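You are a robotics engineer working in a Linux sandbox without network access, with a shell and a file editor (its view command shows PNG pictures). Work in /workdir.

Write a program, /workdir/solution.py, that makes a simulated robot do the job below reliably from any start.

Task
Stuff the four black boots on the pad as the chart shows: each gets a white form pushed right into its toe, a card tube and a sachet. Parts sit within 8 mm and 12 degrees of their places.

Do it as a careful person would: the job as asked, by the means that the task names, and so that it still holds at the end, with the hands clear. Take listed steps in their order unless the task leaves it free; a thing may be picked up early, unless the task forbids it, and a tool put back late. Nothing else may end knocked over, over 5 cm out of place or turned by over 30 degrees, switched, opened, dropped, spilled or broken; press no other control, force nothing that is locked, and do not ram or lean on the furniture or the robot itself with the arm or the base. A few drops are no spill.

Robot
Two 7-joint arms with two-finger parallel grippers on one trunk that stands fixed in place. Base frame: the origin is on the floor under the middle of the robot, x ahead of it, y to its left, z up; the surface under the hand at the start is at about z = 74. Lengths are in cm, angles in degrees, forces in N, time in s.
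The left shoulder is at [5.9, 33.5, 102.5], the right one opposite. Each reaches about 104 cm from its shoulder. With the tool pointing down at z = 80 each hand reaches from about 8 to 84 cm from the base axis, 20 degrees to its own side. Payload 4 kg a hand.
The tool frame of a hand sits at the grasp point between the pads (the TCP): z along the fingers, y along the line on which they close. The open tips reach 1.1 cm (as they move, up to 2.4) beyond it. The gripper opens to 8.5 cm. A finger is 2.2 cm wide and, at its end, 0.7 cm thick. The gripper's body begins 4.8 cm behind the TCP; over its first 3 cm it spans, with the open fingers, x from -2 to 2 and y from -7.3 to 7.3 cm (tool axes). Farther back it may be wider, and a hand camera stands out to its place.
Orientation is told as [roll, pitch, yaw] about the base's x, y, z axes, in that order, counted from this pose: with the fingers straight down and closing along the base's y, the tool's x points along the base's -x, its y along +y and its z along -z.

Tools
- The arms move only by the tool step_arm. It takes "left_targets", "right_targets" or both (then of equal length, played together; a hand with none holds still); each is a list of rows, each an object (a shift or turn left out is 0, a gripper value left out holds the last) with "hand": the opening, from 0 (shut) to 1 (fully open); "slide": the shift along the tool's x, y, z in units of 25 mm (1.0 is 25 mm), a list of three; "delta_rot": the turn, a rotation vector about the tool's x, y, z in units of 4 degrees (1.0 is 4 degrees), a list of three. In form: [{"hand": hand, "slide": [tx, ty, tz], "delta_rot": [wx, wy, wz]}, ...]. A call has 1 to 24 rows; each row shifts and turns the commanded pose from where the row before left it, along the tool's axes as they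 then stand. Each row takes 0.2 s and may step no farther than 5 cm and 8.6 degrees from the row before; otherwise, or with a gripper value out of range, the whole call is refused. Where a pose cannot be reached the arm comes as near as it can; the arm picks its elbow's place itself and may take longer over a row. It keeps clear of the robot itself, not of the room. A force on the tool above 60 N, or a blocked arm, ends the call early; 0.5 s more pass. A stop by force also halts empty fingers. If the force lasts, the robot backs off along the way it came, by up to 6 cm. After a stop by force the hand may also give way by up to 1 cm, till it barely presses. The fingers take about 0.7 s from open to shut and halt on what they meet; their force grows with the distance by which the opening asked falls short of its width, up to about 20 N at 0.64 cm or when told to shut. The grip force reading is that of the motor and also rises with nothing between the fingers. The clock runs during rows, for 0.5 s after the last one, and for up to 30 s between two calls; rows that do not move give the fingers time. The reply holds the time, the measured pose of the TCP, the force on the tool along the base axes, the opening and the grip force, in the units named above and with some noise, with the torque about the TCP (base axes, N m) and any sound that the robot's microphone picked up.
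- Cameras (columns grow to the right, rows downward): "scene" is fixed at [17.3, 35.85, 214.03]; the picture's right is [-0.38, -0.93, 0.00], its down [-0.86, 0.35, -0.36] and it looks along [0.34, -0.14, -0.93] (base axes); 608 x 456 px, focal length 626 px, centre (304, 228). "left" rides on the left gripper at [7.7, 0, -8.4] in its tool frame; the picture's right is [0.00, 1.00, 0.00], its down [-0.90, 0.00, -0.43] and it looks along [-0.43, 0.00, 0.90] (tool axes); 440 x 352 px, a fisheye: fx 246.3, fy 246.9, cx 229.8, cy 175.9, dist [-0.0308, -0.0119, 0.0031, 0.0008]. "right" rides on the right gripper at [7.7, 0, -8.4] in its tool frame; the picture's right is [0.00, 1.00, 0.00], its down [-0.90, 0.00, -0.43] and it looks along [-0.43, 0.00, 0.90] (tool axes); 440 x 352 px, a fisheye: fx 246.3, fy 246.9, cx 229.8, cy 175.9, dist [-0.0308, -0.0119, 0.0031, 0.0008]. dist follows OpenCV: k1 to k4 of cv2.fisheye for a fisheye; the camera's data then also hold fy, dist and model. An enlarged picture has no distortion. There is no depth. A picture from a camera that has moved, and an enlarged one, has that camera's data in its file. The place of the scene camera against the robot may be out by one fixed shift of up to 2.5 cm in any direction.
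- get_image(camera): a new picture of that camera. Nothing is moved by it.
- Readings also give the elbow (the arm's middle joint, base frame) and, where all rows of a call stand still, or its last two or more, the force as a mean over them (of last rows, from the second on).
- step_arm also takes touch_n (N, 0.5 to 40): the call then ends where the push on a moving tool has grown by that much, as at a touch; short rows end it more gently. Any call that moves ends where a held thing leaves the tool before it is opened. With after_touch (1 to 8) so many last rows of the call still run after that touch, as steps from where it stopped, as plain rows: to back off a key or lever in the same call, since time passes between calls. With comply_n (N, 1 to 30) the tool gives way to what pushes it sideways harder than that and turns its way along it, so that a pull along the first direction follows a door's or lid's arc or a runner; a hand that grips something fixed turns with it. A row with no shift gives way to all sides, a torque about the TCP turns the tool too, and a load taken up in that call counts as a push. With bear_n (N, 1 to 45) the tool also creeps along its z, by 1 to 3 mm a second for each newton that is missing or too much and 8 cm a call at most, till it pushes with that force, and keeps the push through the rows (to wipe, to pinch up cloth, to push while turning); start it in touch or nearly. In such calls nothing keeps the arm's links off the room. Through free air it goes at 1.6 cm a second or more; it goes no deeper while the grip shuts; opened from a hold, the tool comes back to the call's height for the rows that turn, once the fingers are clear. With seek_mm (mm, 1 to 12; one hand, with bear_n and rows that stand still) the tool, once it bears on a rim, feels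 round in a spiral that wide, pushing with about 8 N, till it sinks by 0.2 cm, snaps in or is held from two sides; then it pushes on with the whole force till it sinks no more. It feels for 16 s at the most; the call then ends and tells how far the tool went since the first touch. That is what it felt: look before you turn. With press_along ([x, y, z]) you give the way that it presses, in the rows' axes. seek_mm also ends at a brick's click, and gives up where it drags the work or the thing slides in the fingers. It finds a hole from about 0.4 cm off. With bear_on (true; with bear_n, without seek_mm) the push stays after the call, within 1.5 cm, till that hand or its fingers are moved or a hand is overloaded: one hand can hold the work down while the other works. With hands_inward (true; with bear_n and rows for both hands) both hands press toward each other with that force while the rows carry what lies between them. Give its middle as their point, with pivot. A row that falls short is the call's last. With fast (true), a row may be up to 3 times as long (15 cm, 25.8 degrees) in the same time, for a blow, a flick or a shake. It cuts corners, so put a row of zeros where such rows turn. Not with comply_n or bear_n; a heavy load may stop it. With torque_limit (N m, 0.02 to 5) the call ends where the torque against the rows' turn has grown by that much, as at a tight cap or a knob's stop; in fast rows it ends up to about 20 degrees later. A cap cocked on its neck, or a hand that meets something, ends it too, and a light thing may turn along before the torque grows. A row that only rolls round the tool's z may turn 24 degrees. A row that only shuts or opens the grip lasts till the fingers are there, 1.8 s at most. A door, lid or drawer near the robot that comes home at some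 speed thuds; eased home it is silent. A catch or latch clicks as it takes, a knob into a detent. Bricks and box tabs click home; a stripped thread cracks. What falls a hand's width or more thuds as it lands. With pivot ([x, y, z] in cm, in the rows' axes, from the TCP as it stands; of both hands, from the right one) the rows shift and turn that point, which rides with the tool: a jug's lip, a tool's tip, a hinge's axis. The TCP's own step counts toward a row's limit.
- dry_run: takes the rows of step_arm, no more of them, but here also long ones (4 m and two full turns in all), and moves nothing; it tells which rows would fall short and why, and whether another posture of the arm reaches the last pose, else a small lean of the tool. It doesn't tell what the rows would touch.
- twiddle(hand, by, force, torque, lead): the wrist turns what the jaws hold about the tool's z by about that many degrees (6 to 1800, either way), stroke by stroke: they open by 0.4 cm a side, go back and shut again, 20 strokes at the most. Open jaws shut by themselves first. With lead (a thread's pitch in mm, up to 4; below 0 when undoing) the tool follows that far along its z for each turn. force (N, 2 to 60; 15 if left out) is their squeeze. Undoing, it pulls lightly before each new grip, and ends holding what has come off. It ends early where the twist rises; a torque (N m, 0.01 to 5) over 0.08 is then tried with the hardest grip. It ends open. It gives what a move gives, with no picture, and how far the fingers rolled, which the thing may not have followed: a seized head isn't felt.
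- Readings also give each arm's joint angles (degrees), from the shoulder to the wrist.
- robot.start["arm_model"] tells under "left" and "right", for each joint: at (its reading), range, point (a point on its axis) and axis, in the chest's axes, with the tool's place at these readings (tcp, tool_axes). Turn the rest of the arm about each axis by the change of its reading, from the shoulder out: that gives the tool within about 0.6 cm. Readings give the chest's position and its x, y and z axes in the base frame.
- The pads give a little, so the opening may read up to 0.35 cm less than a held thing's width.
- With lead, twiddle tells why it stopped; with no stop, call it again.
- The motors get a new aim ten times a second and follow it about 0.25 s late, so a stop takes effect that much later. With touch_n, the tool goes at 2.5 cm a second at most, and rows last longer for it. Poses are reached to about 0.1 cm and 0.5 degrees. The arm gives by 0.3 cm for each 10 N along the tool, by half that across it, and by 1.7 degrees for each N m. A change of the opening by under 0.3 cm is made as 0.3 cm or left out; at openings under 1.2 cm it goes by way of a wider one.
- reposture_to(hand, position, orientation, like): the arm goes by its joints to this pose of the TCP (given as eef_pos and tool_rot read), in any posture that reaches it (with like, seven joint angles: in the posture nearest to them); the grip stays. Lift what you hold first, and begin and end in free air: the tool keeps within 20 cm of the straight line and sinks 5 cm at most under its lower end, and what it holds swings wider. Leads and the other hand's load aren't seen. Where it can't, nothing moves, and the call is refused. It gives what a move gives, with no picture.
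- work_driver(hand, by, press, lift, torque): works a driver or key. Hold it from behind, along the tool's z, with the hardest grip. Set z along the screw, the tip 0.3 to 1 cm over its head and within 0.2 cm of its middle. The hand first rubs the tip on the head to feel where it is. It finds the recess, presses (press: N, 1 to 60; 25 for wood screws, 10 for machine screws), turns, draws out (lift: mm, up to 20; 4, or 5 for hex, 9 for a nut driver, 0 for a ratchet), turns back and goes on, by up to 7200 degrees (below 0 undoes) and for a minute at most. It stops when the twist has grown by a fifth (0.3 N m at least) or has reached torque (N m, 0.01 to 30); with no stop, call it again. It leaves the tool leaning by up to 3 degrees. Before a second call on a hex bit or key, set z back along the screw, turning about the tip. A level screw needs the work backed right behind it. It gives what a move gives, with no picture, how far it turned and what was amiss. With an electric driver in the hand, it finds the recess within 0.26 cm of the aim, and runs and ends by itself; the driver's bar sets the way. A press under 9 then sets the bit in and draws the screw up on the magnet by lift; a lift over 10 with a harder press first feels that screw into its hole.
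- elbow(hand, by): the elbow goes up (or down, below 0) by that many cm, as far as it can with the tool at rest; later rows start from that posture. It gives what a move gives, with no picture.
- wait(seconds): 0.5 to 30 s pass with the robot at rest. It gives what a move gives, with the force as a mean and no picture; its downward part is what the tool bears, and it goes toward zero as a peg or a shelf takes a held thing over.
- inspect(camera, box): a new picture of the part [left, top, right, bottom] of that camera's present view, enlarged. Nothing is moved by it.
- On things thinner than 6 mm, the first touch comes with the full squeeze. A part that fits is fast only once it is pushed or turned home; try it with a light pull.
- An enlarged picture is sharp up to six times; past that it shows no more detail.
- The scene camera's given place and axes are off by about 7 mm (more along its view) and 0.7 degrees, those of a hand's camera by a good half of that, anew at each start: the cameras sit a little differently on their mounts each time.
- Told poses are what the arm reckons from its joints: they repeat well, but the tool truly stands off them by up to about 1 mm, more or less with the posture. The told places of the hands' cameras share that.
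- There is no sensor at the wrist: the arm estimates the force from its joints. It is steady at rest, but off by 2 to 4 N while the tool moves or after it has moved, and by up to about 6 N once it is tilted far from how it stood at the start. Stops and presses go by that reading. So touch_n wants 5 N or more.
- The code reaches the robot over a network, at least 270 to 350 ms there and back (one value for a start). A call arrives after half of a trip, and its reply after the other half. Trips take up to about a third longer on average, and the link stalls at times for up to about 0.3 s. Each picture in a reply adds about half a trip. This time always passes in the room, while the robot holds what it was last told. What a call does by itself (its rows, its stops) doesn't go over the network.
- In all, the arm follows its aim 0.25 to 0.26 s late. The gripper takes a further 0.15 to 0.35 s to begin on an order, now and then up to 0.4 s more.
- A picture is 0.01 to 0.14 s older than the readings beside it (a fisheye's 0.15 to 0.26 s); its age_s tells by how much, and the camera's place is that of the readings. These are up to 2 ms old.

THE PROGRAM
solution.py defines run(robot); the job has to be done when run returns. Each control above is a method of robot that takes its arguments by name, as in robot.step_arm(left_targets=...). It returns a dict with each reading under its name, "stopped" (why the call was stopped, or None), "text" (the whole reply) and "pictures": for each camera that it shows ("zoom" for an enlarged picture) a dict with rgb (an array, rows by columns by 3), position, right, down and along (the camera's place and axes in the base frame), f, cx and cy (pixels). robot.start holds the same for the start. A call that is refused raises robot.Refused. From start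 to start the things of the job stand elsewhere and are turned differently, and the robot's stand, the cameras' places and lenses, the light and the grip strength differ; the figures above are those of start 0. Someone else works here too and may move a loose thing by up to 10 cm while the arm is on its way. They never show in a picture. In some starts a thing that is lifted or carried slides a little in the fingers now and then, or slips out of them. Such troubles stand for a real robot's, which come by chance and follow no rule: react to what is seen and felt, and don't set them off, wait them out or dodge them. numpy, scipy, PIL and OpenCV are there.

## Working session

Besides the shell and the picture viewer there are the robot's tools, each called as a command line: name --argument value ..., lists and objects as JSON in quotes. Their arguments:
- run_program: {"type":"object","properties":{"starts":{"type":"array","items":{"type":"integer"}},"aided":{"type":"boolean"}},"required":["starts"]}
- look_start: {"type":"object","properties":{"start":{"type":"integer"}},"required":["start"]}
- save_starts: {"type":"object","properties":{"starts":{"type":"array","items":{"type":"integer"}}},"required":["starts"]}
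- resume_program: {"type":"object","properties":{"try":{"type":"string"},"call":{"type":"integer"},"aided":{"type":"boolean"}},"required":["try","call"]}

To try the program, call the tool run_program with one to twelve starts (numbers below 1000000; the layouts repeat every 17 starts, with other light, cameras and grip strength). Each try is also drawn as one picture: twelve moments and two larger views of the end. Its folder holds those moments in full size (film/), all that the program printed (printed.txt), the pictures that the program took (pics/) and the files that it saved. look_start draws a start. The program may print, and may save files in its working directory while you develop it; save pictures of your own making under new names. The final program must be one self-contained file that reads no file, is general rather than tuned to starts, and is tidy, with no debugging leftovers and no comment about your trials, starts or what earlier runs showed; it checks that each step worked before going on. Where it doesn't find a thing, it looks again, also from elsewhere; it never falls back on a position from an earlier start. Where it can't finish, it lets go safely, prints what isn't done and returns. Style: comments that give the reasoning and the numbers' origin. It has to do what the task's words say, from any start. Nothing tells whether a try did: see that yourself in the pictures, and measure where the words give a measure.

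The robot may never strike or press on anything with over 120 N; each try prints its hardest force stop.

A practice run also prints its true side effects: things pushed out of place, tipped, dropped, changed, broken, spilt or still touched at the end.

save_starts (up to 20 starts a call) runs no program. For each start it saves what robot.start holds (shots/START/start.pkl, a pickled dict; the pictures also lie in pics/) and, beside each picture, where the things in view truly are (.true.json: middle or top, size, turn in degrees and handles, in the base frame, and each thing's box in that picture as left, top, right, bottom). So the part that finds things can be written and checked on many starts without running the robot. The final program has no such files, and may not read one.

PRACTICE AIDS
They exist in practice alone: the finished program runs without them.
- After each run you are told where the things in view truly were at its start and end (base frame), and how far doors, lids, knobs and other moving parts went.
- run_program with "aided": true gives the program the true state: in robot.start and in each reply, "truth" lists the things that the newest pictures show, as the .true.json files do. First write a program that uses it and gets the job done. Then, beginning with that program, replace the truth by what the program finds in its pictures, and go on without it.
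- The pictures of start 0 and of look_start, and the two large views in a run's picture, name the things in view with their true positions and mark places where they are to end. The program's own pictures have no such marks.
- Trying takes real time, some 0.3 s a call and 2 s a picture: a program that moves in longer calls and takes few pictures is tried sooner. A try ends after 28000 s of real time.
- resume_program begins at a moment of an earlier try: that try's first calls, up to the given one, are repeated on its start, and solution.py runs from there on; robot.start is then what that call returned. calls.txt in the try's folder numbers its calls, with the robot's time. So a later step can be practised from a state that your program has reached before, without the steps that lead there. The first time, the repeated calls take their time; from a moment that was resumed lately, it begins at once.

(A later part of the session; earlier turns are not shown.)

```bash
cd /workdir && sed -n 1,520p final.py
```

```text
"""Stuff four boots: a form into each toe, a card tube on each heel, a sachet down each tube.

Everything is found in the hand cameras' pictures, by fitting the things' outlines to the edges there. Each step
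looks, acts on what it sees and looks again, until the look shows that it is done; so a slip, a miss or a thing
that has been moved only costs another round. Units: cm, degrees, N.

From the top down: poses, the hand's outline, an arm, pictures, the things' shapes, the things, grips, the job.
"""
import contextlib
import copy
import itertools
from typing import NamedTuple

import cv2
import numpy as np
from scipy.interpolate import PchipInterpolator
from scipy.ndimage import gaussian_filter, map_coordinates
from scipy.optimize import least_squares
from scipy.spatial.transform import Rotation

TABLE = 74.0  # the height of its top, as told
X, Y, Z = np.eye(3)
YAWS = sorted(range(-165, 181, 15), key=abs)  # the least turn comes first and so wins a tie


class Trouble(Exception):
    """A step did not work out."""


class Lost(Trouble):
    """A step cannot be done, so trying again is of no use."""


def require(condition, complaint):
    if not condition:
        raise Trouble(complaint)


def first(choice):
    return choice[0]


# ---------------------------------------------------------------- poses (4 x 4, cm)

def pose(R=np.eye(3), p=(0, 0, 0)):
    M = np.eye(4)
    M[:3, :3], M[:3, 3] = R, p
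    return M


def shift(x=0.0, y=0.0, z=0.0):
    return pose(p=(x, y, z))


def spin(rotvec):
    """A turn by a rotation vector in degrees."""
    return pose(Rotation.from_rotvec(rotvec, degrees=True).as_matrix())


def flat(x, y, z, yaw):
    return shift(x, y, z) @ spin(yaw * Z)


def up(height, M):
    return shift(z=height) @ M


def turn_of(M):
    return Rotation.from_matrix(M[:3, :3]).as_rotvec(degrees=True)


def heading(M):
    return np.degrees(np.arctan2(M[1, 0], M[0, 0]))


def inv(M):
    return np.linalg.inv(M)


def put(M, points):
    """Points given in the frame M, in the frame that M is given in."""
    return np.asarray(points, float) @ M[:3, :3].T + M[:3, 3]


def norm(v):
    return np.linalg.norm(v, axis=-1)


def unit(v):
    return v / (norm(v)[..., None] + 1e-12)


def dot(a, b):
    return (a * b).sum(-1)


def cos(deg):
    return np.cos(np.radians(deg))


def sin(deg):
    return np.sin(np.radians(deg))


def acos(c):
    return np.degrees(np.arccos(np.clip(c, -1, 1)))


def axes_along(z, y):
    """Axes with this z, and a y as near to the given one as can be."""
    y = unit(y - dot(y, z) * z)
    return np.c_[np.cross(y, z), y, z]


def blend(A, B, s):
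    """The pose at the fraction s of the way from A to B."""
    M = A @ spin(s * turn_of(inv(A) @ B))
    M[:3, 3] = (1 - s) * A[:3, 3] + s * B[:3, 3]
    return M


def subdivide(poses, step, angle):
    """The poses after the first, with more between them so that no stride exceeds step and angle."""
    out = []
    for A, B in zip(poses, poses[1:]):
        D = inv(A) @ B
        n = max(1, int(np.ceil(max(norm(D[:3, 3]) / step, norm(turn_of(D)) / angle))))
        out += [blend(A, B, (i + 1) / n) for i in range(n)]
    return out


DOWN = spin(180 * Y)  # the tool at roll = pitch = yaw = 0; its camera is then on the robot's side


def pointing(azimuth, tilt):
    """The tool tilted from straight down toward the azimuth, the camera on its upper side."""
    return spin(azimuth * Z) @ spin(-tilt * Y) @ spin(180 * Z) @ DOWN


# ---------------------------------------------------------------- the hand and the room

OPEN = 8.5  # the widest gap, as told
CLEAR = 96.5  # carrying height of the lowest point: the boots' pull tabs end at 94.1


def tip_reach(gap):
    """How far the fingertips stand beyond the TCP: they swing on 5.7 cm links, 2.4 cm when shut."""
    return 2.4 - 5.68 + np.sqrt(5.7 ** 2 - (gap / 2 - 0.61) ** 2)


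def hand_points(gap):
    """Points on the hand's outline in the tool frame, measured in pictures of the gripper."""
    g, r = gap / 2, tip_reach(gap)
    knee = 6.35 + 0.22 * g
    finger = [(1.1, g + 0.65, r), (1.1, g + 1.3, r - 1.1), (1.1, g + 1.3, r - 3.7), (1.95, g + 2.9, r - 4.7),
              (1.4, knee, -6.6), (2.0, 4.2, -8.5), (3.0, 3.0, -14)]
    lines = [finger, [(1.1, g, r), (1.1, g, r - 3.7), (2.0, 1.0, -4.8), (2.0, 0, -4.8)]]
    points = [np.linspace(a, b, 5) * (sx, sy, 1) for line in lines for a, b in zip(line, line[1:])
              for sx in (-1, 1) for sy in (-1, 1)]
    points.append(list(itertools.product((-5.7, 4.5, 7, 9.7), (-2, 0, 2), (-7, -9.5, -12))))  # camera and its mount
    points.append([(5 * cos(a), 5 * sin(a), z) for a in range(0, 360, 45) for z in range(-36, -14, 3)])  # wrist
    return np.vstack(points)


def clearance(poses, points, columns, wall):
    """Least distance of points that ride on the poses from the table, the wall and columns (x, y, radius, top)."""
    P = np.vstack([put(M, points) for M in poses])
    least = min(P[:, 2].min() - TABLE, wall - P[:, 0].max())
    P = P[P[:, 2] < 104]  # the tallest column is the chart, up to 101
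    if len(P):
        C = columns[((columns[:, :2] > P[:, :2].min(0) - 8) & (columns[:, :2] < P[:, :2].max(0) + 8)).all(1)]
        aside = np.hypot(P[:, None, 0] - C[:, 0], P[:, None, 1] - C[:, 1]) - C[:, 2]
        least = np.maximum(aside, P[:, None, 2] - C[:, 3]).min(initial=least)
    return least


# ---------------------------------------------------------------- an arm

UPPER, FORE, WRIST = 42.1, 31.45, 31.0  # link lengths, from the arm model


class Arm:
    """An arm with its hand and camera: moves to poses in the base frame, and ways there that it can follow."""

    def __init__(self, robot, side):
        self.robot, self.side = robot, side
        joint = np.array(robot.start["arm_model"][side]["point"]) + robot.start["chest position"]
        self.shoulder = np.r_[joint[0, :2], joint[1, 2]]
        self.note(robot.start)
        self.aim = self.pose  # rows count from the commanded pose, so it is tracked here
        self.outward = 1 if side == "left" else -1
        self.calibration = ()
        self.load = self.view = None

    def note(self, reply):
        place, angles, self.gap, self.elbow, self.joints = (
            reply[f"{self.side}_{name}"] for name in ("eef_pos", "tool_rot", "finger_gap", "elbow", "joint angles"))
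        self.pose = pose(Rotation.from_euler("xyz", angles, degrees=True).as_matrix(), place) @ DOWN
        self.stopped = reply["stopped"]

    def as_view(self, picture):
        # The camera's place is reckoned from the tool's, since it is the tool that has to meet what is seen.
        return View({**picture, "position": put(self.pose, CAMERA[:3, 3])}, self.gap, *self.calibration)

    def look(self):
        self.view = self.as_view(self.robot.get_image(camera=self.side)["pictures"][self.side])
        return self.view

    def zoom(self, point):
        """The last view again, enlarged 5.5 times round a point."""
        u, v = self.view.project(point).round().astype(int).tolist()
        reply = self.robot.inspect(camera=self.side, box=[u - 40, v - 32, u + 40, v + 32])
        return self.as_view(reply["pictures"]["zoom"])

    def slack(self, poses, roll=True):
        """Degrees to spare at the tightest joint for each pose, with the elbow swung up to 45 degrees aside."""
        M = np.asarray(poses)[..., None, :, :]
        t = M[..., :3, 2]
        v = M[..., :3, 3] - WRIST * t - self.shoulder
        d, e = norm(v), unit(v)
        lift = acos((UPPER ** 2 + d ** 2 - FORE ** 2) / (2 * UPPER * d))[..., None]
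        above = unit(Z - e * e[..., 2:])
        swing = np.arange(-45, 46, 15)[:, None]
        upper = cos(lift) * e + sin(lift) * (cos(swing) * above + sin(swing) * np.cross(e, above))
        fore = unit(v - UPPER * upper)
        bend = acos((d ** 2 - UPPER ** 2 - FORE ** 2) / (2 * UPPER * FORE))
        # Joint 4 ends at 145 and loses its grip on the distance near 0, joint 6 ends at 117, joint 7 at 175.
        spare = np.minimum(np.minimum(bend - 20, 141 - bend), 113 - acos(dot(fore, t)))
        spare = np.where(d > UPPER + FORE, -20 - d + UPPER + FORE, spare)
        if roll:
            hinge = unit(np.cross(fore, t))
            hinge *= np.where(dot(hinge, np.cross(upper, fore)) < 0, -1, 1)[..., None]
            spare = np.minimum(spare, 168 - acos(-dot(hinge, M[..., :3, 1])))
        return (spare - 0.1 * abs(swing[:, 0])).max(-1)

    def rows(self, poses):
        """The steps from pose to pose, in the rows' units of 2.5 cm and 4 degrees."""
        steps = [inv(A) @ B for A, B in zip([self.aim] + poses, poses)]
        return [{"slide": list(D[:3, 3] / 2.5), "delta_rot": list(turn_of(D) / 4)} for D in steps]

    def move(self, *goals, step=4.0, angle=7.5, gap=None, **options):
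        """Go through the goals in straight lines; False if the move was stopped."""
        poses = subdivide([self.aim, *goals], step, angle)
        for i in range(0, len(poses), 24):  # a call takes 24 rows
            part = poses[i:i + 24]
            rows = self.rows(part)
            if gap is not None:
                rows[0]["hand"] = min(1.0, gap / OPEN)
            self.note(self.robot.step_arm(**{f"{self.side}_targets": rows}, **options))
            short = norm(self.pose[:3, 3] - part[-1][:3, 3]) > 1.5  # more than the arm gives under 40 N
            if self.stopped or short:
                self.aim = self.pose
                return False
            self.aim = blend(part[-1], self.pose, 0.3)  # bleeds off any error in the tracked aim
        return True

    def grip(self, gap):
        self.note(self.robot.step_arm(**{f"{self.side}_targets": [{"hand": min(1.0, gap / OPEN)}]}))

    def let_go(self, gap=None):
        self.grip(gap or self.load.grip.release)
        self.load = None

    def would_reach(self, poses):
        keep = np.unique(np.linspace(0, len(poses) - 1, 24).round().astype(int))
        try:
            reply = self.robot.dry_run(**{f"{self.side}_targets": self.rows([poses[i] for i in keep])})
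        except self.robot.Refused:
            return False
        return "fall short" not in reply["text"]

    def within_reach(self, M, spare=0):
        """The pose, slid toward or away from the shoulder by as little as brings it within reach."""
        out = unit((M[:3, 3] - WRIST * M[:3, 2] - self.shoulder) * (1, 1, 0))
        tries = np.repeat(M[None], 61, 0)
        tries[:, :3, 3] += np.array(sorted(range(-40, 21), key=abs))[:, None] * out
        return tries[np.argmax(self.slack(tries, roll=False) >= spare)]

    def route(self, A, B, body, extra_turn=0):
        """Two legs: up from A till the body is above everything and across; then down to B."""
        def raised(M):
            return up(max(0, CLEAR - put(M, body)[:, 2].min()), M)

        axis = np.cross(A[:3, 2], B[:3, 2])
        swing = unit(axis) * np.degrees(np.arctan2(norm(axis), A[:3, 2] @ B[:3, 2]))
        twist = turn_of(inv(spin(swing) @ A) @ B)[2]
        twist -= extra_turn * np.sign(twist)
        a, b = raised(A)[:3, 3], raised(B)[:3, 3]
        n = int(max(norm(b - a) / 4, np.hypot(norm(swing), twist) / 7.5)) + 2
        across = [raised(pose((spin(s * swing) @ A @ spin(s * twist * Z))[:3, :3], a + s * (b - a)))
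                  for s in np.linspace(0, 1, n)]
        # The pose at the top comes twice: the arm follows a row late and would otherwise cut that corner.
        over = [self.within_reach(M) for M in subdivide([A, across[0]], 3, 7.5) + across]
        down = [self.within_reach(M) for M in subdivide([across[-1], B], 3, 7.5)[:-1]]
        return (over, down + [B]) if down else (over + [B],)

    @property
    def turned_over(self):
        """Whether the wrist is twisted half round and bent backward. It then soon runs into its limits."""
        return abs(self.joints[4]) > 90 and self.joints[5] < -15

    def unwind(self, goal):
        """Go by the joints to high above the goal, into a posture with the shoulder and the wrist unwound."""
        def high(M):
            return self.within_reach(up(max(0, 117 - M[2, 3]), M))  # it may sink by 5 and swing a load of 16

        self.move(high(self.aim))
        if self.turned_over:
            # reposture_to may refuse the way out of that, so rows turn the wrist's three joints back. The tool
            # swings out ahead in this, so the wrist is first drawn in, away from the wall.
            self.move(shift(*((38, self.shoulder[1]) - put(self.aim, -WRIST * Z)[:2])) @ self.aim)
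            twist, bend, roll = np.multiply(self.joints[4:], (self.outward, 1, self.outward))
            wrist = shift(*put(self.aim, -WRIST * Z))
            fore = unit(wrist[:3, 3] - self.elbow)
            hinge = unit(np.cross(self.aim[:3, 2], fore))
            if self.turned_over and wrist[0, 3] < 42:
                self.move(*[high(wrist @ spin(-s * twist * fore) @ spin(s * (60 - bend) * hinge) @ inv(wrist)
                                 @ self.aim @ spin(-s * roll * Z)) for s in np.linspace(0, 1, 24)])
        M = high(goal)
        angles = Rotation.from_matrix((M @ inv(DOWN))[:3, :3]).as_euler("xyz", degrees=True)
        x, y, _ = M[:3, 3] - self.shoulder
        like = [-self.outward * np.degrees(np.arctan2(y, x)), 20, 0, 60, 0, 100, 0]  # the elbow up, toward the tool
        with contextlib.suppress(self.robot.Refused):
            self.note(self.robot.reposture_to(hand=self.side, position=list(M[:3, 3]), orientation=list(angles),
                                              like=like))
        self.aim = self.pose

    def finds_way(self, goal, gap=None, then=()):
        """A way over the top of everything to a posture from which the poses in then are in reach too, or None."""
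        body = hand_points(self.gap if gap is None else gap)
        if self.load:
            body = np.vstack([body, put(self.load.in_hand, self.load.hull)])
        ahead = shift(42, self.shoulder[1]) @ pointing(0, 0)  # the upper arm is upright there, so it unwinds freely
        # A shoulder that has swung over the top goes on toward joint 1's end, where reposture_to finds no way out.
        wound_up = self.turned_over or abs(self.joints[0]) > 100 and self.joints[1] < -30
        for start in (ahead, goal) if wound_up and not self.load else (None, ahead, goal):
            if start is not None:
                self.unwind(start)
            for extra_turn in (0, 360):
                way = self.route(self.aim, goal, body, extra_turn)
                if self.would_reach(sum(way, []) + subdivide([goal, *then], 3, 7.5)):
                    return way

    def follow(self, way, gap=None):
        for leg in way:
            if not self.move(*leg, step=4.6, angle=8.2, gap=gap):  # a row may be 5 cm and 8.6 degrees long
                return False
            if self.elbow[0] > 20 and self.elbow[2] < 116:  # over the table: it must not come down to the chart's top
                self.note(self.robot.elbow(hand=self.side, by=20))
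        return True

    def travel(self, goal, gap=None, then=()):
        """Go to the goal over the top of everything; False if the move was stopped."""
        way = self.finds_way(goal, gap, then)
        require(way, f"the {self.side} arm finds no way to {goal[:3, 3].round()}")
        return self.follow(way, gap)

    def park(self):
        """Out to its own side, elbow and all."""
        rest = shift(42, 66 * self.outward, 117) @ pointing(40 * self.outward, 10)
        self.travel(rest, None if self.load else OPEN)
        self.unwind(rest)


# ---------------------------------------------------------------- pictures

CAMERA = shift(7.7, 0, -8.4) @ spin(-25.56 * Y) @ spin(90 * Z)  # the hand camera in the tool frame, as told
PINHOLE = (1 / 3, 2 / 15, 17 / 315, 62 / 2835)  # an enlarged picture as a fisheye: the tangent's series


class View:
    """A hand camera's picture. The mount corrects the camera's told place; white is the table's colour."""

    def __init__(self, picture, gap, mount=np.eye(4), white=160.0):
        self.rgb, self.gap = picture["rgb"], gap
        axes = np.c_[picture["right"], picture["down"], picture["along"]]
        self.told = pose(Rotation.from_matrix(axes).as_matrix(), picture["position"])
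        self.focal = np.array([picture["f"], picture.get("fy", picture["f"])])
        self.centre = np.array([picture["cx"], picture["cy"]])
        self.lens = np.r_[picture.get("dist", PINHOLE)[::-1], 1]
        self.adjust(mount, white)

    def adjust(self, mount, white):
        self.camera = self.told @ mount
        self.free = self.unhidden()
        # Tones put the table at 200; the square root evens out grain and contrast from black leather to white pulp.
        tone = 200 * np.sqrt((self.rgb + 2.0) / white)
        grey = tone.mean(-1, keepdims=True)
        self.tone = np.float32(gaussian_filter(grey, (0.7, 0.7, 0)) + gaussian_filter(tone - grey, (1.1, 1.1, 0)))

    @property
    def eye(self):
        return self.camera[:3, 3]

    def project(self, points):
        """The pixels of points in the base frame, by OpenCV's fisheye model."""
        p = (points - self.eye) @ self.camera[:3, :3]
        r = np.hypot(p[..., 0], p[..., 1]) + 1e-9
        angle = np.minimum(np.arctan2(r, p[..., 2]), 1.4)
        return self.centre + self.focal * p[..., :2] * (angle * np.polyval(self.lens, angle ** 2) / r)[..., None]

    def rays(self, pixels):
        """Unit rays in the camera's own axes."""
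        q = (pixels - self.centre) / self.focal
        r = angle = norm(q)[..., None] + 1e-9
        for _ in range(8):
            angle = r / np.polyval(self.lens, angle ** 2)
        return np.concatenate([np.sin(angle) * q / r, np.cos(angle)], -1)

    def unhidden(self):
        """The pixels that show the room: not the hand, the picture's border or the fisheye's black corners."""
        mask = np.zeros(self.rgb.shape[:2], np.uint8)
        cv2.circle(mask, tuple(self.centre.astype(int).tolist()), 238, 1, -1)  # the radius of the lens's circle
        mask[:2] = mask[-2:] = mask[:, :2] = mask[:, -2:] = 0
        g, r = self.gap / 2, tip_reach(self.gap)
        # Corners of a finger, of its links and of the palm, in the tool frame, as they show in the camera.
        pieces = [[(1.1, g, r), (1.1, g + 0.7, r), (1.1, g + 1.35, r - 1.1), (1.1, g + 1.35, r - 3.8),
                   (1.1, g, r - 3.8)],
                  [(1.4, g, r - 3.7), (1.4, g + 2, r - 3.7), (1.4, g + 3.3, r - 4.6), (1.95, 0.3, -6.5),
                   (1.95, g + 0.1, r - 4.2), (1.4, 6.5 + 0.22 * g, -6.3), (2.0, 5, -8)],
                  [(2.1, 0, -4.7), (2.1, 2.5, -4.7), (2.1, 4, -8), (2.1, 0, -8)]]
        for piece, side in itertools.product(pieces, (-1, 1)):
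            corners = np.vstack([np.multiply(piece, (front, side, 1)) for front in (-1, 1)])
            pixels = self.project(put(self.told @ inv(CAMERA), corners))
            cv2.fillConvexPoly(mask, cv2.convexHull(pixels.round().astype(np.int32)), 0)
        return cv2.erode(mask, np.ones((5, 5), np.uint8)) > 0

    def behind(self, points):
        """The same view without what a convex thing with these points hides."""
        view, hidden = copy.copy(self), np.zeros(self.free.shape, np.uint8)
        cv2.fillConvexPoly(hidden, cv2.convexHull(self.project(points).round().astype(np.int32)), 1)
        view.free = self.free & (cv2.dilate(hidden, np.ones((11, 11), np.uint8)) == 0)
        return view

    def shows(self, pixels):
        u, v = np.moveaxis(pixels.round().astype(int), -1, 0)
        return self.free[v.clip(0, self.free.shape[0] - 1), u.clip(0, self.free.shape[1] - 1)]

    def sample(self, pixels):
        q = pixels.astype(np.float32).reshape(len(pixels), -1, 2)
        return cv2.remap(self.tone, q, None, cv2.INTER_LINEAR, borderMode=cv2.BORDER_REPLICATE).reshape(
            *pixels.shape[:-1], 3)


# Things are found by their outlines. An outline is an array of edge elements, each four vectors: a point, the
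# edge's direction, a step to one side (as far as the colour there holds), and a cue: how that side differs,
# as weights on the red, green and blue tones. The weights bring a usual edge to a contrast of 5 to 20.
LIGHTER, EITHER = np.full(3, 1 / 3), np.zeros(3)
BLUER = np.array([-1.5, 0, 1.5])  # pulp is 3 % bluer than the table, in shadow too
BROWNER = -0.2 * BLUER


def pulp_colour(*sides):
    """How much more like pulp the tones inside an outline are than those outside it, from -1 to 1.

    Blue less red is -1 to 4 on the table, as the light's colour changes over it; so the table just outside sets the
    level. A form lies 3 to 6.5 above that, the chart over 9.
    """
    red, green, blue = np.moveaxis(sides, -1, 0)
    level = np.median((blue - red)[1], -1, keepdims=True).clip(-1, 4)
    inside, outside = np.interp(blue - red - level, (0, 2, 7, 9.5), (0, 1, 1, 0)) * np.interp(green, (120, 150), (0, 1))
    return inside - outside


def outline(points, side, cue, along=None):
    """Edge elements at the points of a curve."""
    points = np.asarray(points, float)
    along = np.gradient(points, axis=0) if along is None else along
    return np.stack(np.broadcast_arrays(points, unit(along), side, cue), 1)


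def segment(a, b, side, cue, n=6):
    """Edge elements on the line from a to b."""
    return outline(np.linspace(a, b, n + 2)[1:-1], side, cue, np.subtract(b, a))


def carried(M, edges):
    """The outline of a thing at the pose M."""
    out = edges.copy()
    out[:, :3] = edges[:, :3] @ M[:3, :3].T
    out[:, 0] += M[:3, 3]
    return out


def seen_as(shape, M, view):
    """shape(eye) gives the outline that an eye sees, both in the thing's own frame."""
    return shape(put(inv(M), view.eye))


def in_picture(view, edges):
    """The elements' pixels, and unit steps along them and across them toward their cue's side."""
    point, along, side, _ = edges.transpose(1, 0, 2)
    at = view.project(point)
    along = unit(view.project(point + 0.05 * along) - at)
    across = along[:, ::-1] * (1, -1)
    return at, along, across * np.where(dot(view.project(point + 0.1 * side) - at, across) < 0, -1, 1)[:, None]


def contrast(view, cue, a, b, along=np.zeros((1, 1, 2))):
    """How far the tones at the pixels a differ from those at b as the cues say (elements by rows)."""
    step = np.mean([view.sample(a + d) - view.sample(b + d) for d in along], 0)
    return np.where(cue.any(1)[:, None], dot(step, cue[:, None]), abs(step.mean(-1))) * (view.shows(a) & view.shows(b))


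def find_edges(view, edges, reach):
    """For each element the nearest clear edge in the picture: its normal, its pixel and a weight (0: none)."""
    at, along, across = in_picture(view, edges)
    offsets = np.arange(-reach, reach + 0.1, 0.5)
    a, b = (at[:, None] + (offsets + k)[:, None] * across[:, None] for k in (1, -1))
    found = contrast(view, edges[:, 3], a, b, [k * along[:, None] for k in (-1.5, 0, 1.5)])
    before, peak, after, offsets = found[:, :-2], found[:, 1:-1], found[:, 2:], offsets[1:-1]
    weight = np.where((peak >= before) & (peak > after) & (peak > 1.5), peak / (abs(peak) + 6), 0)  # grain: up to 1.5
    best = (weight * np.exp(-0.7 * (offsets / reach) ** 2)).argmax(1)
    before, peak, after, weight = (a[np.arange(len(best)), best] for a in (before, peak, after, weight))
    offset = offsets[best] + 0.25 * np.clip((after - before) / (2 * peak - before - after + 1e-6), -1, 1)
    return across, at + offset[:, None] * across, weight * view.shows(at)


def search(shape, views, attitudes, middle, extent, step, colour):
    """Slide a shape over a grid round the middle (x, y) in each attitude. Gives (score, pose), the best first."""
```

```bash
cd /workdir && sed -n 520,1115p final.py
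```

```text
    """Slide a shape over a grid round the middle (x, y) in each attitude. Gives (score, pose), the best first."""
    grid = np.array(list(itertools.product(*(np.arange(-e, e + 0.01, step) for e in extent), [0]))) + (*middle[:2], 0)
    blocks = np.unique((grid - grid[0]) // 12, axis=0, return_inverse=True)[1].ravel()  # an outline holds over 12 cm
    total, count = np.zeros((2, len(attitudes), len(grid)))
    for (k, A), view, block in itertools.product(enumerate(attitudes), views, range(blocks.max() + 1)):
        spots = grid[blocks == block]
        edges = carried(A, seen_as(shape, shift(*spots.mean(0)) @ A, view))
        edges = edges[edges[:, 3].any(1) & (norm(edges[:, 2]) > 0.25)]
        edges = edges[::1 + len(edges) // 45]
        if len(edges):
            a, b = (view.project(spots[:, None] + edges[:, 0] + sign * edges[:, 2]) for sign in (1, -1))
            shown, a, b = view.shows(a) & view.shows(b), view.sample(a), view.sample(b)
            agrees = colour(a, b) if colour else np.clip(dot(a - b, edges[:, 3]) / 4, -1, 1)
            worth = 0.03 + unit(view.eye - spots - edges[:, 0].mean(0))[:, 2] ** 8  # from above, less is hidden
            total[k, blocks == block] += worth * (shown * agrees).mean(1)
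            count[k, blocks == block] += worth * shown.mean(1)
    scores = total / (count + 0.06)  # a glimpse counts for less than a full view
    found, best = [], scores.max(0)
    while best.max() > 0.1 and len(found) < 12:
        i = best.argmax()
        found.append((best[i], shift(*grid[i]) @ attitudes[scores[:, i].argmax()]))
        best[norm(grid - grid[i]) < 4] = 0
    return found


def fit(shape, views, guess, spread, pivot):
    """Move a shape's outline onto the edges in the views. Gives its pose and how well it then matches.

    spread says how far the thing may be from the guess, in cm along and degrees about the pivot's axes.
    """
    scale, rest = np.diag(spread)[np.nonzero(spread)], inv(pivot) @ guess

    def placed(x):
        change, M = x @ scale, np.tile(np.eye(4), (*x.shape[:-1], 1, 1))
        M[..., :3, :3], M[..., :3, 3] = Rotation.from_rotvec(change[..., 3:], degrees=True).as_matrix(), change[..., :3]
        return pivot @ M @ rest

    def outlines(M):
        seen = [(view, seen_as(shape, M, view)) for view in views]
        return [(view, edges) for view, edges in seen if len(edges)]

    def settle(x):
        for reach in (5, 3, 2):  # pixels
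            M = placed(x)
            seen = [(view, edges[:, 0], *find_edges(view, carried(M, edges), reach)) for view, edges in outlines(M)]

            def misses(dx):
                M = placed(x + dx)
                return np.concatenate([weight * dot(view.project(put(M, points)) - pixels, across)
                                       for view, points, across, pixels, weight in seen] + [0.4 * (x + dx)])

            x = x + least_squares(misses, 0 * x, loss="cauchy", f_scale=reach / 6, max_nfev=10).x
        return placed(x), match(shape, views, placed(x))

    # Shadows and seams give false edges, so the whole range is tried roughly before the best places are settled.
    tries = np.random.default_rng(0).uniform(-1.2, 1.2, (min(3000, 40 ** len(scale)), len(scale)))
    poses, rough = placed(tries), np.zeros(len(tries))
    for view, edges in outlines(guess):
        edges = edges[::1 + len(edges) // 70]
        across = 2 * in_picture(view, carried(guess, edges))[2][:, None]
        at = view.project((poses[:, :3, :3] @ edges[:, 0].T + poses[:, :3, 3:]).transpose(2, 0, 1))
        found = contrast(view, edges[:, 3], at + across, at - across)
        rough += (found / (abs(found) + 10)).mean(0)
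    starts = [0 * tries[0]]
    for _ in range(3):
        starts.append(tries[rough.argmax()])
        rough[norm(tries - starts[-1]) < 0.35] = -9
    return max(map(settle, starts), key=lambda result: result[1])


def match(shape, views, M):
    """How well the pictures bear out the shape at this pose, from 0 to 1."""
    scores = []
    for view in views:
        edges = carried(M, seen_as(shape, M, view))
        if len(edges):
            across, pixels, weight = find_edges(view, edges, 2.5)
            at = view.project(edges[:, 0])
            scores += list((np.minimum(2 * weight, 1) * np.exp(-dot(at - pixels, across) ** 2 / 2))[view.shows(at)])
    return sum(scores) / max(len(scores), 16)


def pad_edges():
    """The edges of the open hand's pads as its own camera sees them, in the tool frame."""
    face, tip = 4.26, tip_reach(OPEN)
    inner, outer, root = face + 0.11, face + 0.635, tip - 3.74  # the light plate behind the dark rubber
    edges = np.vstack([segment((1.1, inner, tip - 0.3), (1.1, inner, root), Y, LIGHTER, 8),
                       segment((1.1, outer, tip - 1.4), (1.1, outer, root), -Y, LIGHTER),
                       segment((1.1, inner, root), (1.1, outer, root), Z, LIGHTER, 4),
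                       segment((-1.1, face, tip - 0.3), (-1.1, face, root), -X, LIGHTER, 8),
                       segment((1, face, tip), (-1, face, tip), Z, LIGHTER)])
    return np.vstack([edges, carried(np.diag([1, -1, 1, 1]), edges)])


def matched_rays(views):
    """Rows of two views' numbers and their rays to a feature that both show."""
    sift = cv2.SIFT_create(contrastThreshold=0.02, enable_precise_upscale=True)
    found, pairs = [], []
    for view in views:
        grey = cv2.cvtColor(view.rgb, cv2.COLOR_RGB2GRAY)
        grey = cv2.resize(grey, None, fx=2, fy=2, interpolation=cv2.INTER_CUBIC)
        keys, looks = sift.detectAndCompute(grey, view.free.astype(np.uint8).repeat(2, 0).repeat(2, 1))
        found.append((view.rays(np.array([k.pt for k in keys]).reshape(-1, 2) / 2 - 0.25), looks))
    for i, j in itertools.combinations(range(len(views)), 2):
        if norm(views[i].eye - views[j].eye) > 3 and min(len(found[i][0]), len(found[j][0])) > 2:
            for a, b in cv2.BFMatcher().knnMatch(found[i][1], found[j][1], k=2):
                if a.distance < 0.7 * b.distance:  # Lowe's ratio test
                    pairs.append([i, j, *found[i][0][a.queryIdx], *found[j][0][a.trainIdx]])
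    return np.array(pairs).reshape(-1, 8)


def calibrate(views):
    """A camera's true seat on its mount and the table's colour in it, from several views with the hand open.

    Rays to a far feature must meet, which settles the camera's turn; the finger pads must show where they are,
    which settles its place.
    """
    pairs, told = matched_rays(views), np.array([view.told for view in views])

    def mount(x):
        return shift(*x[:3]) @ spin(x[3:])

    def ray_misses(x, pairs):
        A, B = ((told @ mount(x))[pairs[:, k].astype(int)] for k in (0, 1))
        a, b = dot(A[:, :3, :3], pairs[:, None, 2:5]), dot(B[:, :3, :3], pairs[:, None, 5:])
        across_a, across_b = (np.cross(B[:, :3, 3] - A[:, :3, 3], ray) for ray in (a, b))
        return views[0].focal[0] * dot(across_a, b) / np.hypot(norm(across_a), norm(across_b))  # pixels

    hand = copy.copy(views[0])  # in the mean of all views only the fingers stay sharp
    hand.tone, hand.free = np.mean([view.tone for view in views], 0), np.ones_like(hand.free)
    pads = carried(hand.told @ inv(CAMERA), pad_edges())
    x = np.zeros(6)
    for limit, reach in ((6, 0), (2, 0), (1.5, 3), (1, 2)):  # pixels
        good = pairs[abs(ray_misses(x, pairs)) < limit]
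        hand.camera = hand.told @ mount(x)
        if reach == 3:  # the pads may be 25 pixels from where they are expected, so they are searched for first
            moved = fit(lambda eye: pads, [hand], np.eye(4), (0.6, 0.6, 0.6, 0, 0, 0), hand.told)[0]
            x[:3] -= moved[:3, 3] @ hand.told[:3, :3]
            hand.camera = hand.told @ mount(x)
        across, pixels, weight = find_edges(hand, pads, max(reach, 2))

        def misses(x):
            hand.camera = hand.told @ mount(x)
            on_pads = (reach > 0) * weight * dot(hand.project(pads[:, 0]) - pixels, across)
            # The rays' errors go together (they are the arm's), so their number must not outvote the pads.
            return np.r_[ray_misses(x, good) * min(1, 10 / np.sqrt(len(good) + 1)), on_pads, 0.5 * x]

        x = least_squares(misses, x, loss="soft_l1", f_scale=0.3).x
    return mount(x), table_colour(views)


def table_colour(views):
    """The commonest light colour on a grid over the table."""
    grid = np.array(list(itertools.product(range(34, 90), range(-60, 80), [TABLE])))
    colours = []
    for view in views:
        pixels = view.project(grid)
        u, v = pixels[view.shows(pixels)].round().astype(int).T
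        colours.append(gaussian_filter(view.rgb + 2.0, (1.5, 1.5, 0))[v, u])
    colours = np.vstack(colours)
    colours = colours[colours[:, 1] > 0.7 * np.percentile(colours[:, 1], 85)]
    blue = colours[:, 2] / colours[:, 0]
    for width in (0.06, 0.03, 0.015, 0.015):
        alike = abs(blue - np.median(blue)) < width
        colours, blue = colours[alike], blue[alike]
    return colours.mean(0)


# ---------------------------------------------------------------- the things' shapes, measured in pictures

def ring(a, b, z, side, cue, n=36):
    """An ellipse round the z axis; side is the step outward."""
    t = np.arange(n) * 360 / n
    along = np.c_[-a * sin(t), b * cos(t), 0 * t]
    return outline(np.c_[a * cos(t), b * sin(t), z + 0 * t], side * unit(np.cross(along, Z)), cue, along)


# A form is a thin shell, open below and behind. Its frame lies on the table, x toward the tip. Each rib, from the
# cut rear edge to the tip, gives the x and z of its feet, the x and z of its crest, and its half width.
RIBS = [(-2.5, 0.2, -8.0, 9.35, 3.33), (-1.15, 0.2, -4.6, 6.35, 3.23), (1.0, 0.25, -1.3, 4.55, 3.13),
        (3.5, 0.25, 3.5, 3.8, 2.9), (5.45, 0.3, 6.55, 2.95, 2.7), (6.3, 0.35, 7.9, 0.5, 2.4)]


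def form_surface():
    foot_x, foot_z, crest_x, crest_z, width = PchipInterpolator(range(6), RIBS)(np.linspace(0, 5, 21)).T[..., None]
    t = np.linspace(2, 178, 31)
    aside, rise = np.sign(cos(t)) * abs(cos(t)) ** 0.87, sin(t) ** 0.87  # a little squarer than an ellipse
    return np.stack([foot_x + (crest_x - foot_x) * rise ** 0.53, width * aside, foot_z + (crest_z - foot_z) * rise], -1)


FORM = form_surface()
FORM_NORMALS = unit(np.cross(np.gradient(FORM, axis=1), np.gradient(FORM, axis=0)))
FORM_FOOT = np.array([-3.3, 0, 0.4])  # between its rear lower corners
FORM_ARCH = outline(FORM[0], -0.3 * FORM_NORMALS[0], LIGHTER)  # its rear edge, from behind and against a boot


def form_outline(eye):
    """Where the shell turns away from the eye, and those of its free edges that face it."""
    sight = unit(eye - FORM)
    facing, forward = dot(FORM_NORMALS, sight), unit(np.gradient(FORM, axis=0))
    points, inward, along = [], [], []
    for f, S, N in ((facing, FORM, FORM_NORMALS), (facing.T, FORM.swapaxes(0, 1), FORM_NORMALS.swapaxes(0, 1))):
        i, j = np.nonzero(f[:, 1:] * f[:, :-1] < 0)  # where the surface turns away
        s = (f[i, j] / (f[i, j] - f[i, j + 1]))[:, None]
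        points.append(S[i, j] + s * (S[i, j + 1] - S[i, j]))
        inward.append(-N[i, j] - s * (N[i, j + 1] - N[i, j]))
        along.append(np.cross(inward[-1], eye - points[-1]))
    outside, below = facing > 0, eye[2] < 0
    cut = dot(forward[0], sight[0]) < -0.3  # where the rear edge shows its brown cut face
    for where, into, shown in ((np.s_[:, 0], FORM[:, 1] - FORM[:, 0], outside[:, 0] != below),
                               (np.s_[:, -1], FORM[:, -2] - FORM[:, -1], outside[:, -1] != below),
                               (np.s_[-1, ::2], -forward[-1, ::2], outside[-1, ::2] != below),
                               (np.s_[0], forward[0], (outside[0] | below) & ~cut)):
        points.append(FORM[where][shown])
        inward.append(into[shown])
        along.append(np.gradient(FORM[where], axis=0)[shown])
    points, inward, along = np.vstack(points), unit(np.vstack(inward)), np.vstack(along)
    behind = dot(eye - FORM[0, 15], (-0.88, 0, -0.47)) > -0.5 * abs(eye[1])  # the plane of the rear edge
    cut &= outside[0] | behind
    rear, out, round_ = FORM[0][cut], FORM_NORMALS[0][cut], np.gradient(FORM[0], axis=0)[cut]
    return np.vstack([outline(points, 1.5 * inward, BLUER, along), outline(points, 0.5 * inward, EITHER, along),
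                      outline(rear, -0.1 * out, BROWNER - LIGHTER / 2, round_)])


def boot_rim(out, side):
    """A line round a boot's mouth, so far outside the middle of its piping. It rises toward both ends.

    A boot's frame lies under the middle of its length, at floor level, x toward the toe.
    """
    rim = ring(6.06 + out, 3.73 + out, 91.02, side, LIGHTER, 48)
    c = rim[:, 0, 0] / (6.06 + out)
    rim[:, 0] += np.c_[-6.85 + 0 * c, 0 * c, 0.74 * c ** 2 + 0.35 * c]
    return rim[c > -0.99]


# The pull tab stands at the back of the mouth, and tells the heel's end from the toe's.
TAB = np.vstack([segment((-12.67, 0.67 * k, 92), (-13.13, 0.67 * k, 93.9), 0.3 * k * Y, LIGHTER, 4) for k in (-1, 1)]
                + [segment((-13.13, -0.67, 93.9), (-13.13, 0.67, 93.9), 0.2 * (Z - X), LIGHTER, 3)])
MOUTH = np.vstack([boot_rim(0, 0.6), TAB])
TUBE_OUT, TUBE_IN, TUBE_LONG = 2.76, 2.485, 16.0  # its radii and its length
TUBE_END = np.vstack([ring(2.8, 2.8, TUBE_LONG, -0.1, EITHER), ring(2.47, 2.47, TUBE_LONG, 0.1, LIGHTER)])  # in a boot


def tube_outline(eye):
    """A tube's frame lies in its lower end."""
    edges = []
    for z, facing in ((0, eye[2] < 0), (TUBE_LONG, eye[2] > TUBE_LONG)):
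        outer = ring(TUBE_OUT, TUBE_OUT, z, -0.4, BROWNER, 28)
        near = dot(eye[:2] - outer[:, 0, :2], outer[:, 0, :2]) > 0
        if facing:
            outer[near, 2] /= 4
            outer[near, 3] = LIGHTER  # the cut end against the wall
            far = ring(TUBE_IN, TUBE_IN, TUBE_LONG - z, 0.2, EITHER, 28)  # as far as it shows through the bore
            through = eye + (far[:, 0] - eye) * (z - eye[2]) / (TUBE_LONG - z - eye[2])
            edges += [outer, ring(TUBE_IN, TUBE_IN, z, 0.1, LIGHTER, 28), far[norm(through[:, :2]) < TUBE_IN - 0.15]]
        else:
            outer[:, 2] = 0.4 * np.sign(TUBE_LONG / 2 - z) * Z
            edges.append(outer[near])
    away = norm(eye[:2])
    for k in (-1, 1) if away > TUBE_OUT + 1 else ():
        a = np.degrees(np.arctan2(eye[1], eye[0]) + k * np.arccos(TUBE_OUT / away))
        out = np.array([cos(a), sin(a), 0])
        edges.append(segment(TUBE_OUT * out, TUBE_OUT * out + TUBE_LONG * Z, -0.6 * out, BROWNER, 13))
    return np.vstack(edges)


SLOTS = [(x, y) for x in (-3.58, 3.58) for y in (-2.46, 2.46)]  # in the sachets' rack; each is 4.26 by 1


def rack_outline(eye):
    """The rack's frame lies on the table, x along its slots."""
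    a, b, top = 6.95, 4.47, 2.16  # half its length, half its width, its height
    edges = []
    for x, y in SLOTS:
        mirror = np.diag([np.sign(x), np.sign(y), 1, 1])
        end, flank = np.where(put(mirror, eye)[:2] > (a, b), 0, top)  # of a side that shows, the foot is the outline
< truncated lines 277-320 >
...tude
    middle, hull, apart = (0, 0, 0), None, 0  # points in its own frame; two finds nearer than apart are one thing
    hint, sure = 0.5, 0.5  # the search score worth a fit, and the match that settles it: above those of false finds

    def __init__(self, M):
        self.pose, self.score = M, 0
        self.grip = self.in_hand = self.taken_at = None

    @property
    def name(self):
        return type(self).__name__.lower()

    @property
    def centre(self):
        return put(self.pose, self.middle)

    @property
    def upright(self):
        return self.pose[2, 2] > 0.97

    def columns(self):
        """The room that it takes, as upright columns (x, y, radius, top)."""
        points = put(self.pose, self.hull)
        return np.c_[points[:, :2], np.full(len(points), 0.4), points[:, 2]]

    def refit(self, views, spread=1.0, lenience=1.0):
        """Follow the thing to where the views show it. False if they do not show it nearby."""
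        turn = 0 if self.upright and len(self.standing) == 1 else 6 * spread
        tilt = 0 if self.upright or len(views) < 2 else self.wobble  # one view tells no depth
        freedom = (spread, spread, tilt / 20, tilt, tilt, turn)
        M, self.score = fit(self.shape, views, self.pose, freedom, shift(*self.centre))
        if shown := self.score >= lenience * self.sure:
            self.pose = M
        return shown

    def confirm(self, views):
        """Whether a find of the search holds up to a fit in the first, and best, of the views."""
        return self.refit(views[:4], 1.2)


class Form(Thing):
    shape, colour = staticmethod(form_outline), staticmethod(pulp_colour)
    standing = turned(resting(0), range(-45, 46, 15))
    # On its feet, on its back or on either side. It is much alike from both ends, so each way round is a group.
    fallen = [turned(rest, range(yaw, yaw + 180, 15)) for yaw in (-90, 90)
              for rest in (resting(0), resting(5.4, 180, 23), resting(4.5, 132, 16), resting(4.5, -132, 16))]
    wobble, middle, hull, apart = 5, (0, 0, 3), FORM[::4, ::5].reshape(-1, 3), 6
    hint, sure = 0.33, 0.36

    def confirm(self, views):
        """White on white has weak edges, so a weaker match will do if the colour holds there too.

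        Its flanks take colour from their neighbours, which shifts the search by up to 2.5 cm.
        """
        self.refit(views[:4], 2.2, 0.94)
        return self.refit(views[:4], 1.2, 0.94) and any(
            score > 0.25 for score, _ in search(self.shape, views, [self.pose], (0, 0), (0, 0), 1, self.colour))


class Tube(Thing):
    shape = staticmethod(tube_outline)
    standing = [resting(0)]
    fallen = [standing, turned(resting(TUBE_OUT, 0, 90) @ shift(z=-8), range(0, 180, 12))]
    middle, apart = (0, 0, 8), 5
    hull = np.array([(2.6 * cos(a), 2.6 * sin(a), z) for a in range(0, 360, 30) for z in (0, 4, 8, 12, 16)])
    hint = 0.4

    def columns(self):
        return np.insert(put(self.pose, [TUBE_LONG * Z]), 2, 2.9, 1) if self.upright else super().columns()

    def alike(self):
        """The poses that are the same as its own."""
        ends = np.eye(4), shift(z=TUBE_LONG) @ spin(180 * X)
        return [self.pose @ end @ spin(yaw * Z) for end in ends for yaw in YAWS]


class Sachet(Thing):
    shape = staticmethod(sachet_outline)
    # The height of its middle, roll and pitch: flat on the table or the rack; propped against the rack; upright in a
    # slot or on the rack; aslant in a slot; on a long edge, on the table or the rack.
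    fallen = [turned(resting(height, roll, pitch) @ shift(z=-2.6), range(0, 360 if (roll + pitch) % 90 else 180, 15))
              for height, roll, pitch in ((0.4, 90, 0), (2.6, 90, 0), (1.8, 55, 0), (2.9, 0, 0), (4.8, 0, 0),
                                          (3.6, 0, 30), (3.4, 0, 60), (2.1, 0, 90), (4.2, 0, 90))]
    wobble, middle, apart = 12, (0, 0, 2.6), 2.5
    hull = np.array(list(itertools.product((-1.8, -0.6, 0.6, 1.8), [0], (0.2, 2.6, 5.2))))
    hint, sure = 0.44, 0.55
    racked = False  # it stands in its slot untouched, so that the rack tells its pose

    def alike(self):
        ends = np.eye(4), shift(z=5.2) @ spin(180 * X)
        return [self.pose @ end @ spin(yaw * Z) for end in ends for yaw in (0, 180)]


class Rack(Thing):
    shape = staticmethod(rack_outline)
    standing = turned(resting(0), range(0, 180, 12))
    fallen = [standing]
    middle, apart = (0, 0, 2), 8
    hull = np.array(list(itertools.product(np.linspace(-6.8, 6.8, 9), np.linspace(-4.3, 4.3, 6), [2.2])))
    hint, sure = 0.6, 0.47

    def sachets(self, view):
        """The sachets in the slots: a slot with none shows dark wood."""
        pixels = view.project(put(self.pose, [[(x + d, y, 2.4) for d in (-0.8, 0, 0.8)] for x, y in SLOTS]))
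        tone = view.sample(pixels).mean(1)
        filled = (tone[:, 2] - tone[:, 0] > -14) & (tone[:, 1] > 130) & view.shows(pixels).all(1)  # not brown, not dark
        sachets = [Sachet(self.pose @ shift(x, y, 0.45)) for (x, y), there in zip(SLOTS, filled) if there]
        for sachet in sachets:
            sachet.racked = True
        return sachets


HEEL = shift(-8.33, 0, 77.85) @ spin(1.65 * Y)  # a tube's place in a boot: the insole slopes forward a little


def tongue_height(x):
    """The top of a form's tongue sinks as the form slides down from the heel into the toe."""
    return np.interp(x, (-10.2, -8.8, -6.5, -3.9), (87.7, 87.15, 86.4, 85.95))


class Boot(Thing):
    shape = staticmethod(lambda eye: MOUTH)
    standing = turned(np.eye(4), range(-30, 31, 15))
    middle, apart = (-6.85, 0, 91), 8
    hull = np.array(list(itertools.product((-13, 0, 13), (-5, 5), (75, 85))))
    hint = 0.55

    def __init__(self, M):
        super().__init__(M)
        self.mark = None  # the pose in which it is found, and has to end
        self.tube = self.insole = None  # the tube in it, and the picture of the insole through that while it is empty
        self.served, self.nudges = False, 0  # whether a sachet has been let go over it, and how often it was righted
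        self.flaw = None

    def columns(self):
        # x, radius and top of the shaft, the pull tab and the vamp
        own = np.array([(-6.6, 3.9, 90.9), (-9.3, 3.3, 91.3), (-3.9, 3.3, 91.3), (-11.5, 1.5, 91.4), (-13, 0.8, 94.1),
                        (1, 4.7, 85), (6, 5, 82), (9, 4.5, 81)])
        return np.c_[put(self.pose, own[:, :1] * X)[:, :2], own[:, 1:]]

    def sharpen(self, view):
        """Against a light ground the piping shows its outer edge, against a dark one its inner edge or both."""
        light = view.sample(view.project(put(self.pose, boot_rim(0.7, 1)[:, :1]))).mean((1, 2)) > 145
        edges = np.vstack([boot_rim(0.08, 1)[light], boot_rim(-0.09, 1)[~light], boot_rim(0.18, -1)[~light], TAB])
        self.pose = fit(lambda eye: edges, [view], self.pose, (0.3, 0.3, 0, 0, 0, 2), shift(*self.centre))[0]

    def form_at(self, x, z, pitch):
        """A form's pose with its rear lower corners at x, z in the boot's frame, nose down by pitch."""
        return self.pose @ shift(x, 0, z) @ spin(pitch * Y) @ shift(*-FORM_FOOT)

    def is_choked(self, view):
        """Whether a form sticks in the shaft. Its walls then show at the sides, which are else dark lining."""
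        sides = list(itertools.product(np.arange(-8, -4, 0.1), (-2.45, -2.3, -2.15, 2.15, 2.3, 2.45), [91]))
        tone = view.sample(view.project(put(self.pose, sides))).mean(-1)
        return tone.max() > 125  # the lining is under 100, pulp over 150

    def stuck_form(self, views):
        """The form that sticks in the shaft: it has its tip on the insole at some pitch, or is wedged higher up."""
        views = [copy.copy(view) for view in views]
        for view in views:
            view.tone = np.maximum(view.tone, 110)  # this blots out the boot's own edges
        stands = [(-7.5, 77.5 + 0.15 * pitch, pitch) for pitch in range(30, 100, 10)] + [(-9, 92, 62), (-9.5, 95, 62)]
        M, score = max((fit(lambda eye: FORM_ARCH, views, M, (0.8, 0.8, 0.8, 6, 5, 12),
                            pose(self.pose[:3, :3], put(M, (-4, 0, 4))))
                        for M in itertools.starmap(self.form_at, stands)), key=lambda result: result[1])
        require(score > 0.55, "what sticks in the boot cannot be made out")
        return Form(M)

    def tongue(self, view):
        """The x of a form's rear edge in the boot, a step from dark to light along its middle; or None."""
        x = np.arange(-11.5, -2.4, 0.05)
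        line = np.c_[x, 0 * x, tongue_height(x)]
        lines = put(self.pose, [line + y * Y for y in (-0.8, -0.4, 0, 0.4, 0.8)])
        tone = view.sample(view.project(lines)).mean((0, 2))
        step = tone[12:] - tone[:-12]  # white pulp against the lining makes 60 or more, the insole's print under 20
        return np.average(x[6:-6], weights=np.maximum(step - 0.8 * step.max(), 0)) if step.max() > 35 else None

    def see_tube(self, view):
        """The tube whose upper end shows in the boot, or None."""
        for height in (0, 0.8):  # it may have come down on its sachet
            guess = shift(z=height) @ self.pose @ HEEL
            M, score = fit(lambda eye: TUBE_END, [view], guess, (1.6, 0.8, 0.4, 0, 0, 0), self.pose)
            if score > 0.68:  # halfway between a tube's end (0.87) and the seams of an empty boot (0.5)
                return Tube(M)

    def has_sachet(self, zoom):
        """Deep in the tube a sachet is no brighter than the insole's print, so the empty tube's picture is kept."""
        steps = np.linspace(-1.7, 1.7, 69)
        grid = put(self.pose @ HEEL, np.stack(np.meshgrid(steps, steps, [0]), -1)[:, :, 0])
        insole = gaussian_filter(zoom.sample(zoom.project(grid)).mean(-1), 2)
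        if self.insole is None:
            self.insole = insole
        # Grain alone leaves a correlation of over 0.86; a sachet hides so much of the print that it falls below 0.77.
        same = cv2.matchTemplate(self.insole, insole[8:-8, 8:-8], cv2.TM_CCOEFF_NORMED).max()
        return same < (0.87 if self.served else 0.8)

    def sachet_lean(self, zoom):
        """How far the sachet's top is from the tube's axis, as a vector, if it leans by over 8 degrees; else None.

        Its top seam is then a sharp step from light to dark (22 or more; the print gives 16), well off the axis.
        """
        along, across = np.meshgrid(np.linspace(-1.6, 1.6, 31), np.linspace(-1.8, 1.8, 73))
        seams = []
        for M in (self.tube.pose @ spin(yaw * Z) for yaw in range(0, 360, 4)):
            tone = zoom.sample(zoom.project(put(M, np.stack([along, across, 5 + 0 * along], -1))))
            tone = gaussian_filter(tone.mean(-1), (0.6, 1))
            step = np.percentile(tone[:-4] - tone[4:], 40, axis=1)
            seams.append((step.max(), across[step.argmax() + 2, 0], M[:3, 1]))
        step, aside, way = max(seams, key=first)
        return aside * way if step > 19 and aside > 0.78 else None  # 0.78 over its height of 5.2 is 8.5 degrees


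def spot(kind, views, middle, extent, groups=None):
    """The things of a kind that the views show within the extent round the middle, the surest first."""
    things = []
    for attitudes in groups or [kind.standing]:
        for score, M in search(kind.shape, views, attitudes, middle, extent, 0.9, kind.colour):
            thing = kind(M)
            showing = [view for view in views if view.shows(view.project(thing.centre))]
            showing.sort(key=lambda view: -unit(view.eye - thing.centre)[2])
            if score > kind.hint and showing and thing.confirm(showing) and thing.centre[2] > TABLE:
                things.append(thing)
    found = []
    for thing in sorted(things, key=lambda thing: -thing.score - 0.1 * (thing.pose[2, 2] > 0.999)):  # plumb is likelier
        if all(norm(thing.centre - other.centre) > kind.apart for other in found):
            found.append(thing)
    return found


# ---------------------------------------------------------------- grips

class Grip(NamedTuple):
    pose: np.ndarray  # of the tool in the thing's frame
    opening: float  # the gap to come with
    squeeze: float  # the gap asked for
    widths: tuple  # between which the gap reads when the thing is held
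    release: float  # the gap to let go with
    dislike: float = 0  # in units of merit


def pinch(M, opening=2.6, dislike=0):
    """A firm hold on a thin wall, with the pads 2 cm over its edge; M lies 1 cm inside of that edge."""
    return Grip(M @ shift(z=-1.4), opening, 0, (0.05, 1.3), 1.6, dislike)  # a flat wall reads 0.12, a curved one 0.7


def tongue_pinch(roll, lean, side):
    """A form's tongue is part of a cylinder that slopes by 44 degrees. The fingers come from behind and aside."""
    along, out = np.array([cos(44), 0, -sin(44)]), np.array([sin(44), 0, cos(44)])
    normal, round_ = cos(roll) * out + sin(roll) * Y, cos(roll) * Y - sin(roll) * out
    middle = np.array([-7.9, 0, 9.45]) - 3.9 * out + 3.65 * normal + (lean / 90 + cos(lean)) * along
    return pose(axes_along(cos(lean) * along - sin(lean) * round_, side * normal), middle)


def wall_pinch(i, lean, side):
    """Anywhere on the form's rear edge, at its point i."""
    normal, edge = FORM_NORMALS[0, i], unit(FORM[0, i + 1] - FORM[0, i - 1])
    inward = unit(np.cross(edge, normal) * np.sign(np.cross(edge, normal)[0]))
    return pose(axes_along(cos(lean) * inward + sin(lean) * edge, side * normal), FORM[0, i] + inward)


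TONGUE_GRIPS = [pinch(tongue_pinch(*angles), dislike=0.7 * k) for k, angles in
                enumerate(((18, 30, -1), (20, 35, -1), (15, 25, -1), (20, 40, -1), (18, 30, 1), (20, 35, 1)))]
WALL_GRIPS = [pinch(wall_pinch(i, lean, side), 3.2, abs(lean) / 25)
              for i in (1, 2, 4, 7, 10, 20, 23, 26, 28, 29) for lean in range(-45, 46, 15) for side in (-1, 1)]
# A tube stands 2 cm out of a boot, so the pads go just under its end. Asking for 0.4 cm less than its width gives
# about 11 N. The steep tilts serve for a tube that lies.
TUBE_GRIPS = [Grip(shift(z=15.3) @ pointing(0, tilt) @ shift(z=-0.85), 8, 5.1, (5.18, 5.9), 6.8, abs(tilt - 20) / 15)
              for tilt in (20, 10, 30, 40, 0, 50, 58, -50, -58)]
# By the front of its mouth a boot hangs about level, and the inner finger passes a tube.
BOOT_GRIPS = [pinch(shift(-0.8, 0, 91) @ pointing(azimuth, tilt), 3.4) for tilt in (0, 15, 30) for azimuth in (90, -90)]
# A sachet is taken by its faces. The steep tilts serve for one that stands on a long edge.
FACE_GRIPS = [Grip(shift(z=4.3) @ pointing(0, tilt) @ shift(z=-1.4), 3, 0, (0.4, 1.2), 1.8, tilt / 8)
              for tilt in (0, 15, 30, 45, 60)]
# One that lies flat is taken lightly by its edges, with the fingers aslant and their corners 1 mm over the ground.
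EDGE_GRIPS = [Grip(shift(0, 0.28, 4.5) @ pointing(90, tilt) @ spin(180 * Z) @ shift(1.1, 0, -tip_reach(4)),
                   5.4, 3.6, (3.68, 4.4), 5, abs(tilt - 50) / 10) for tilt in (50, 40, 60)]
```

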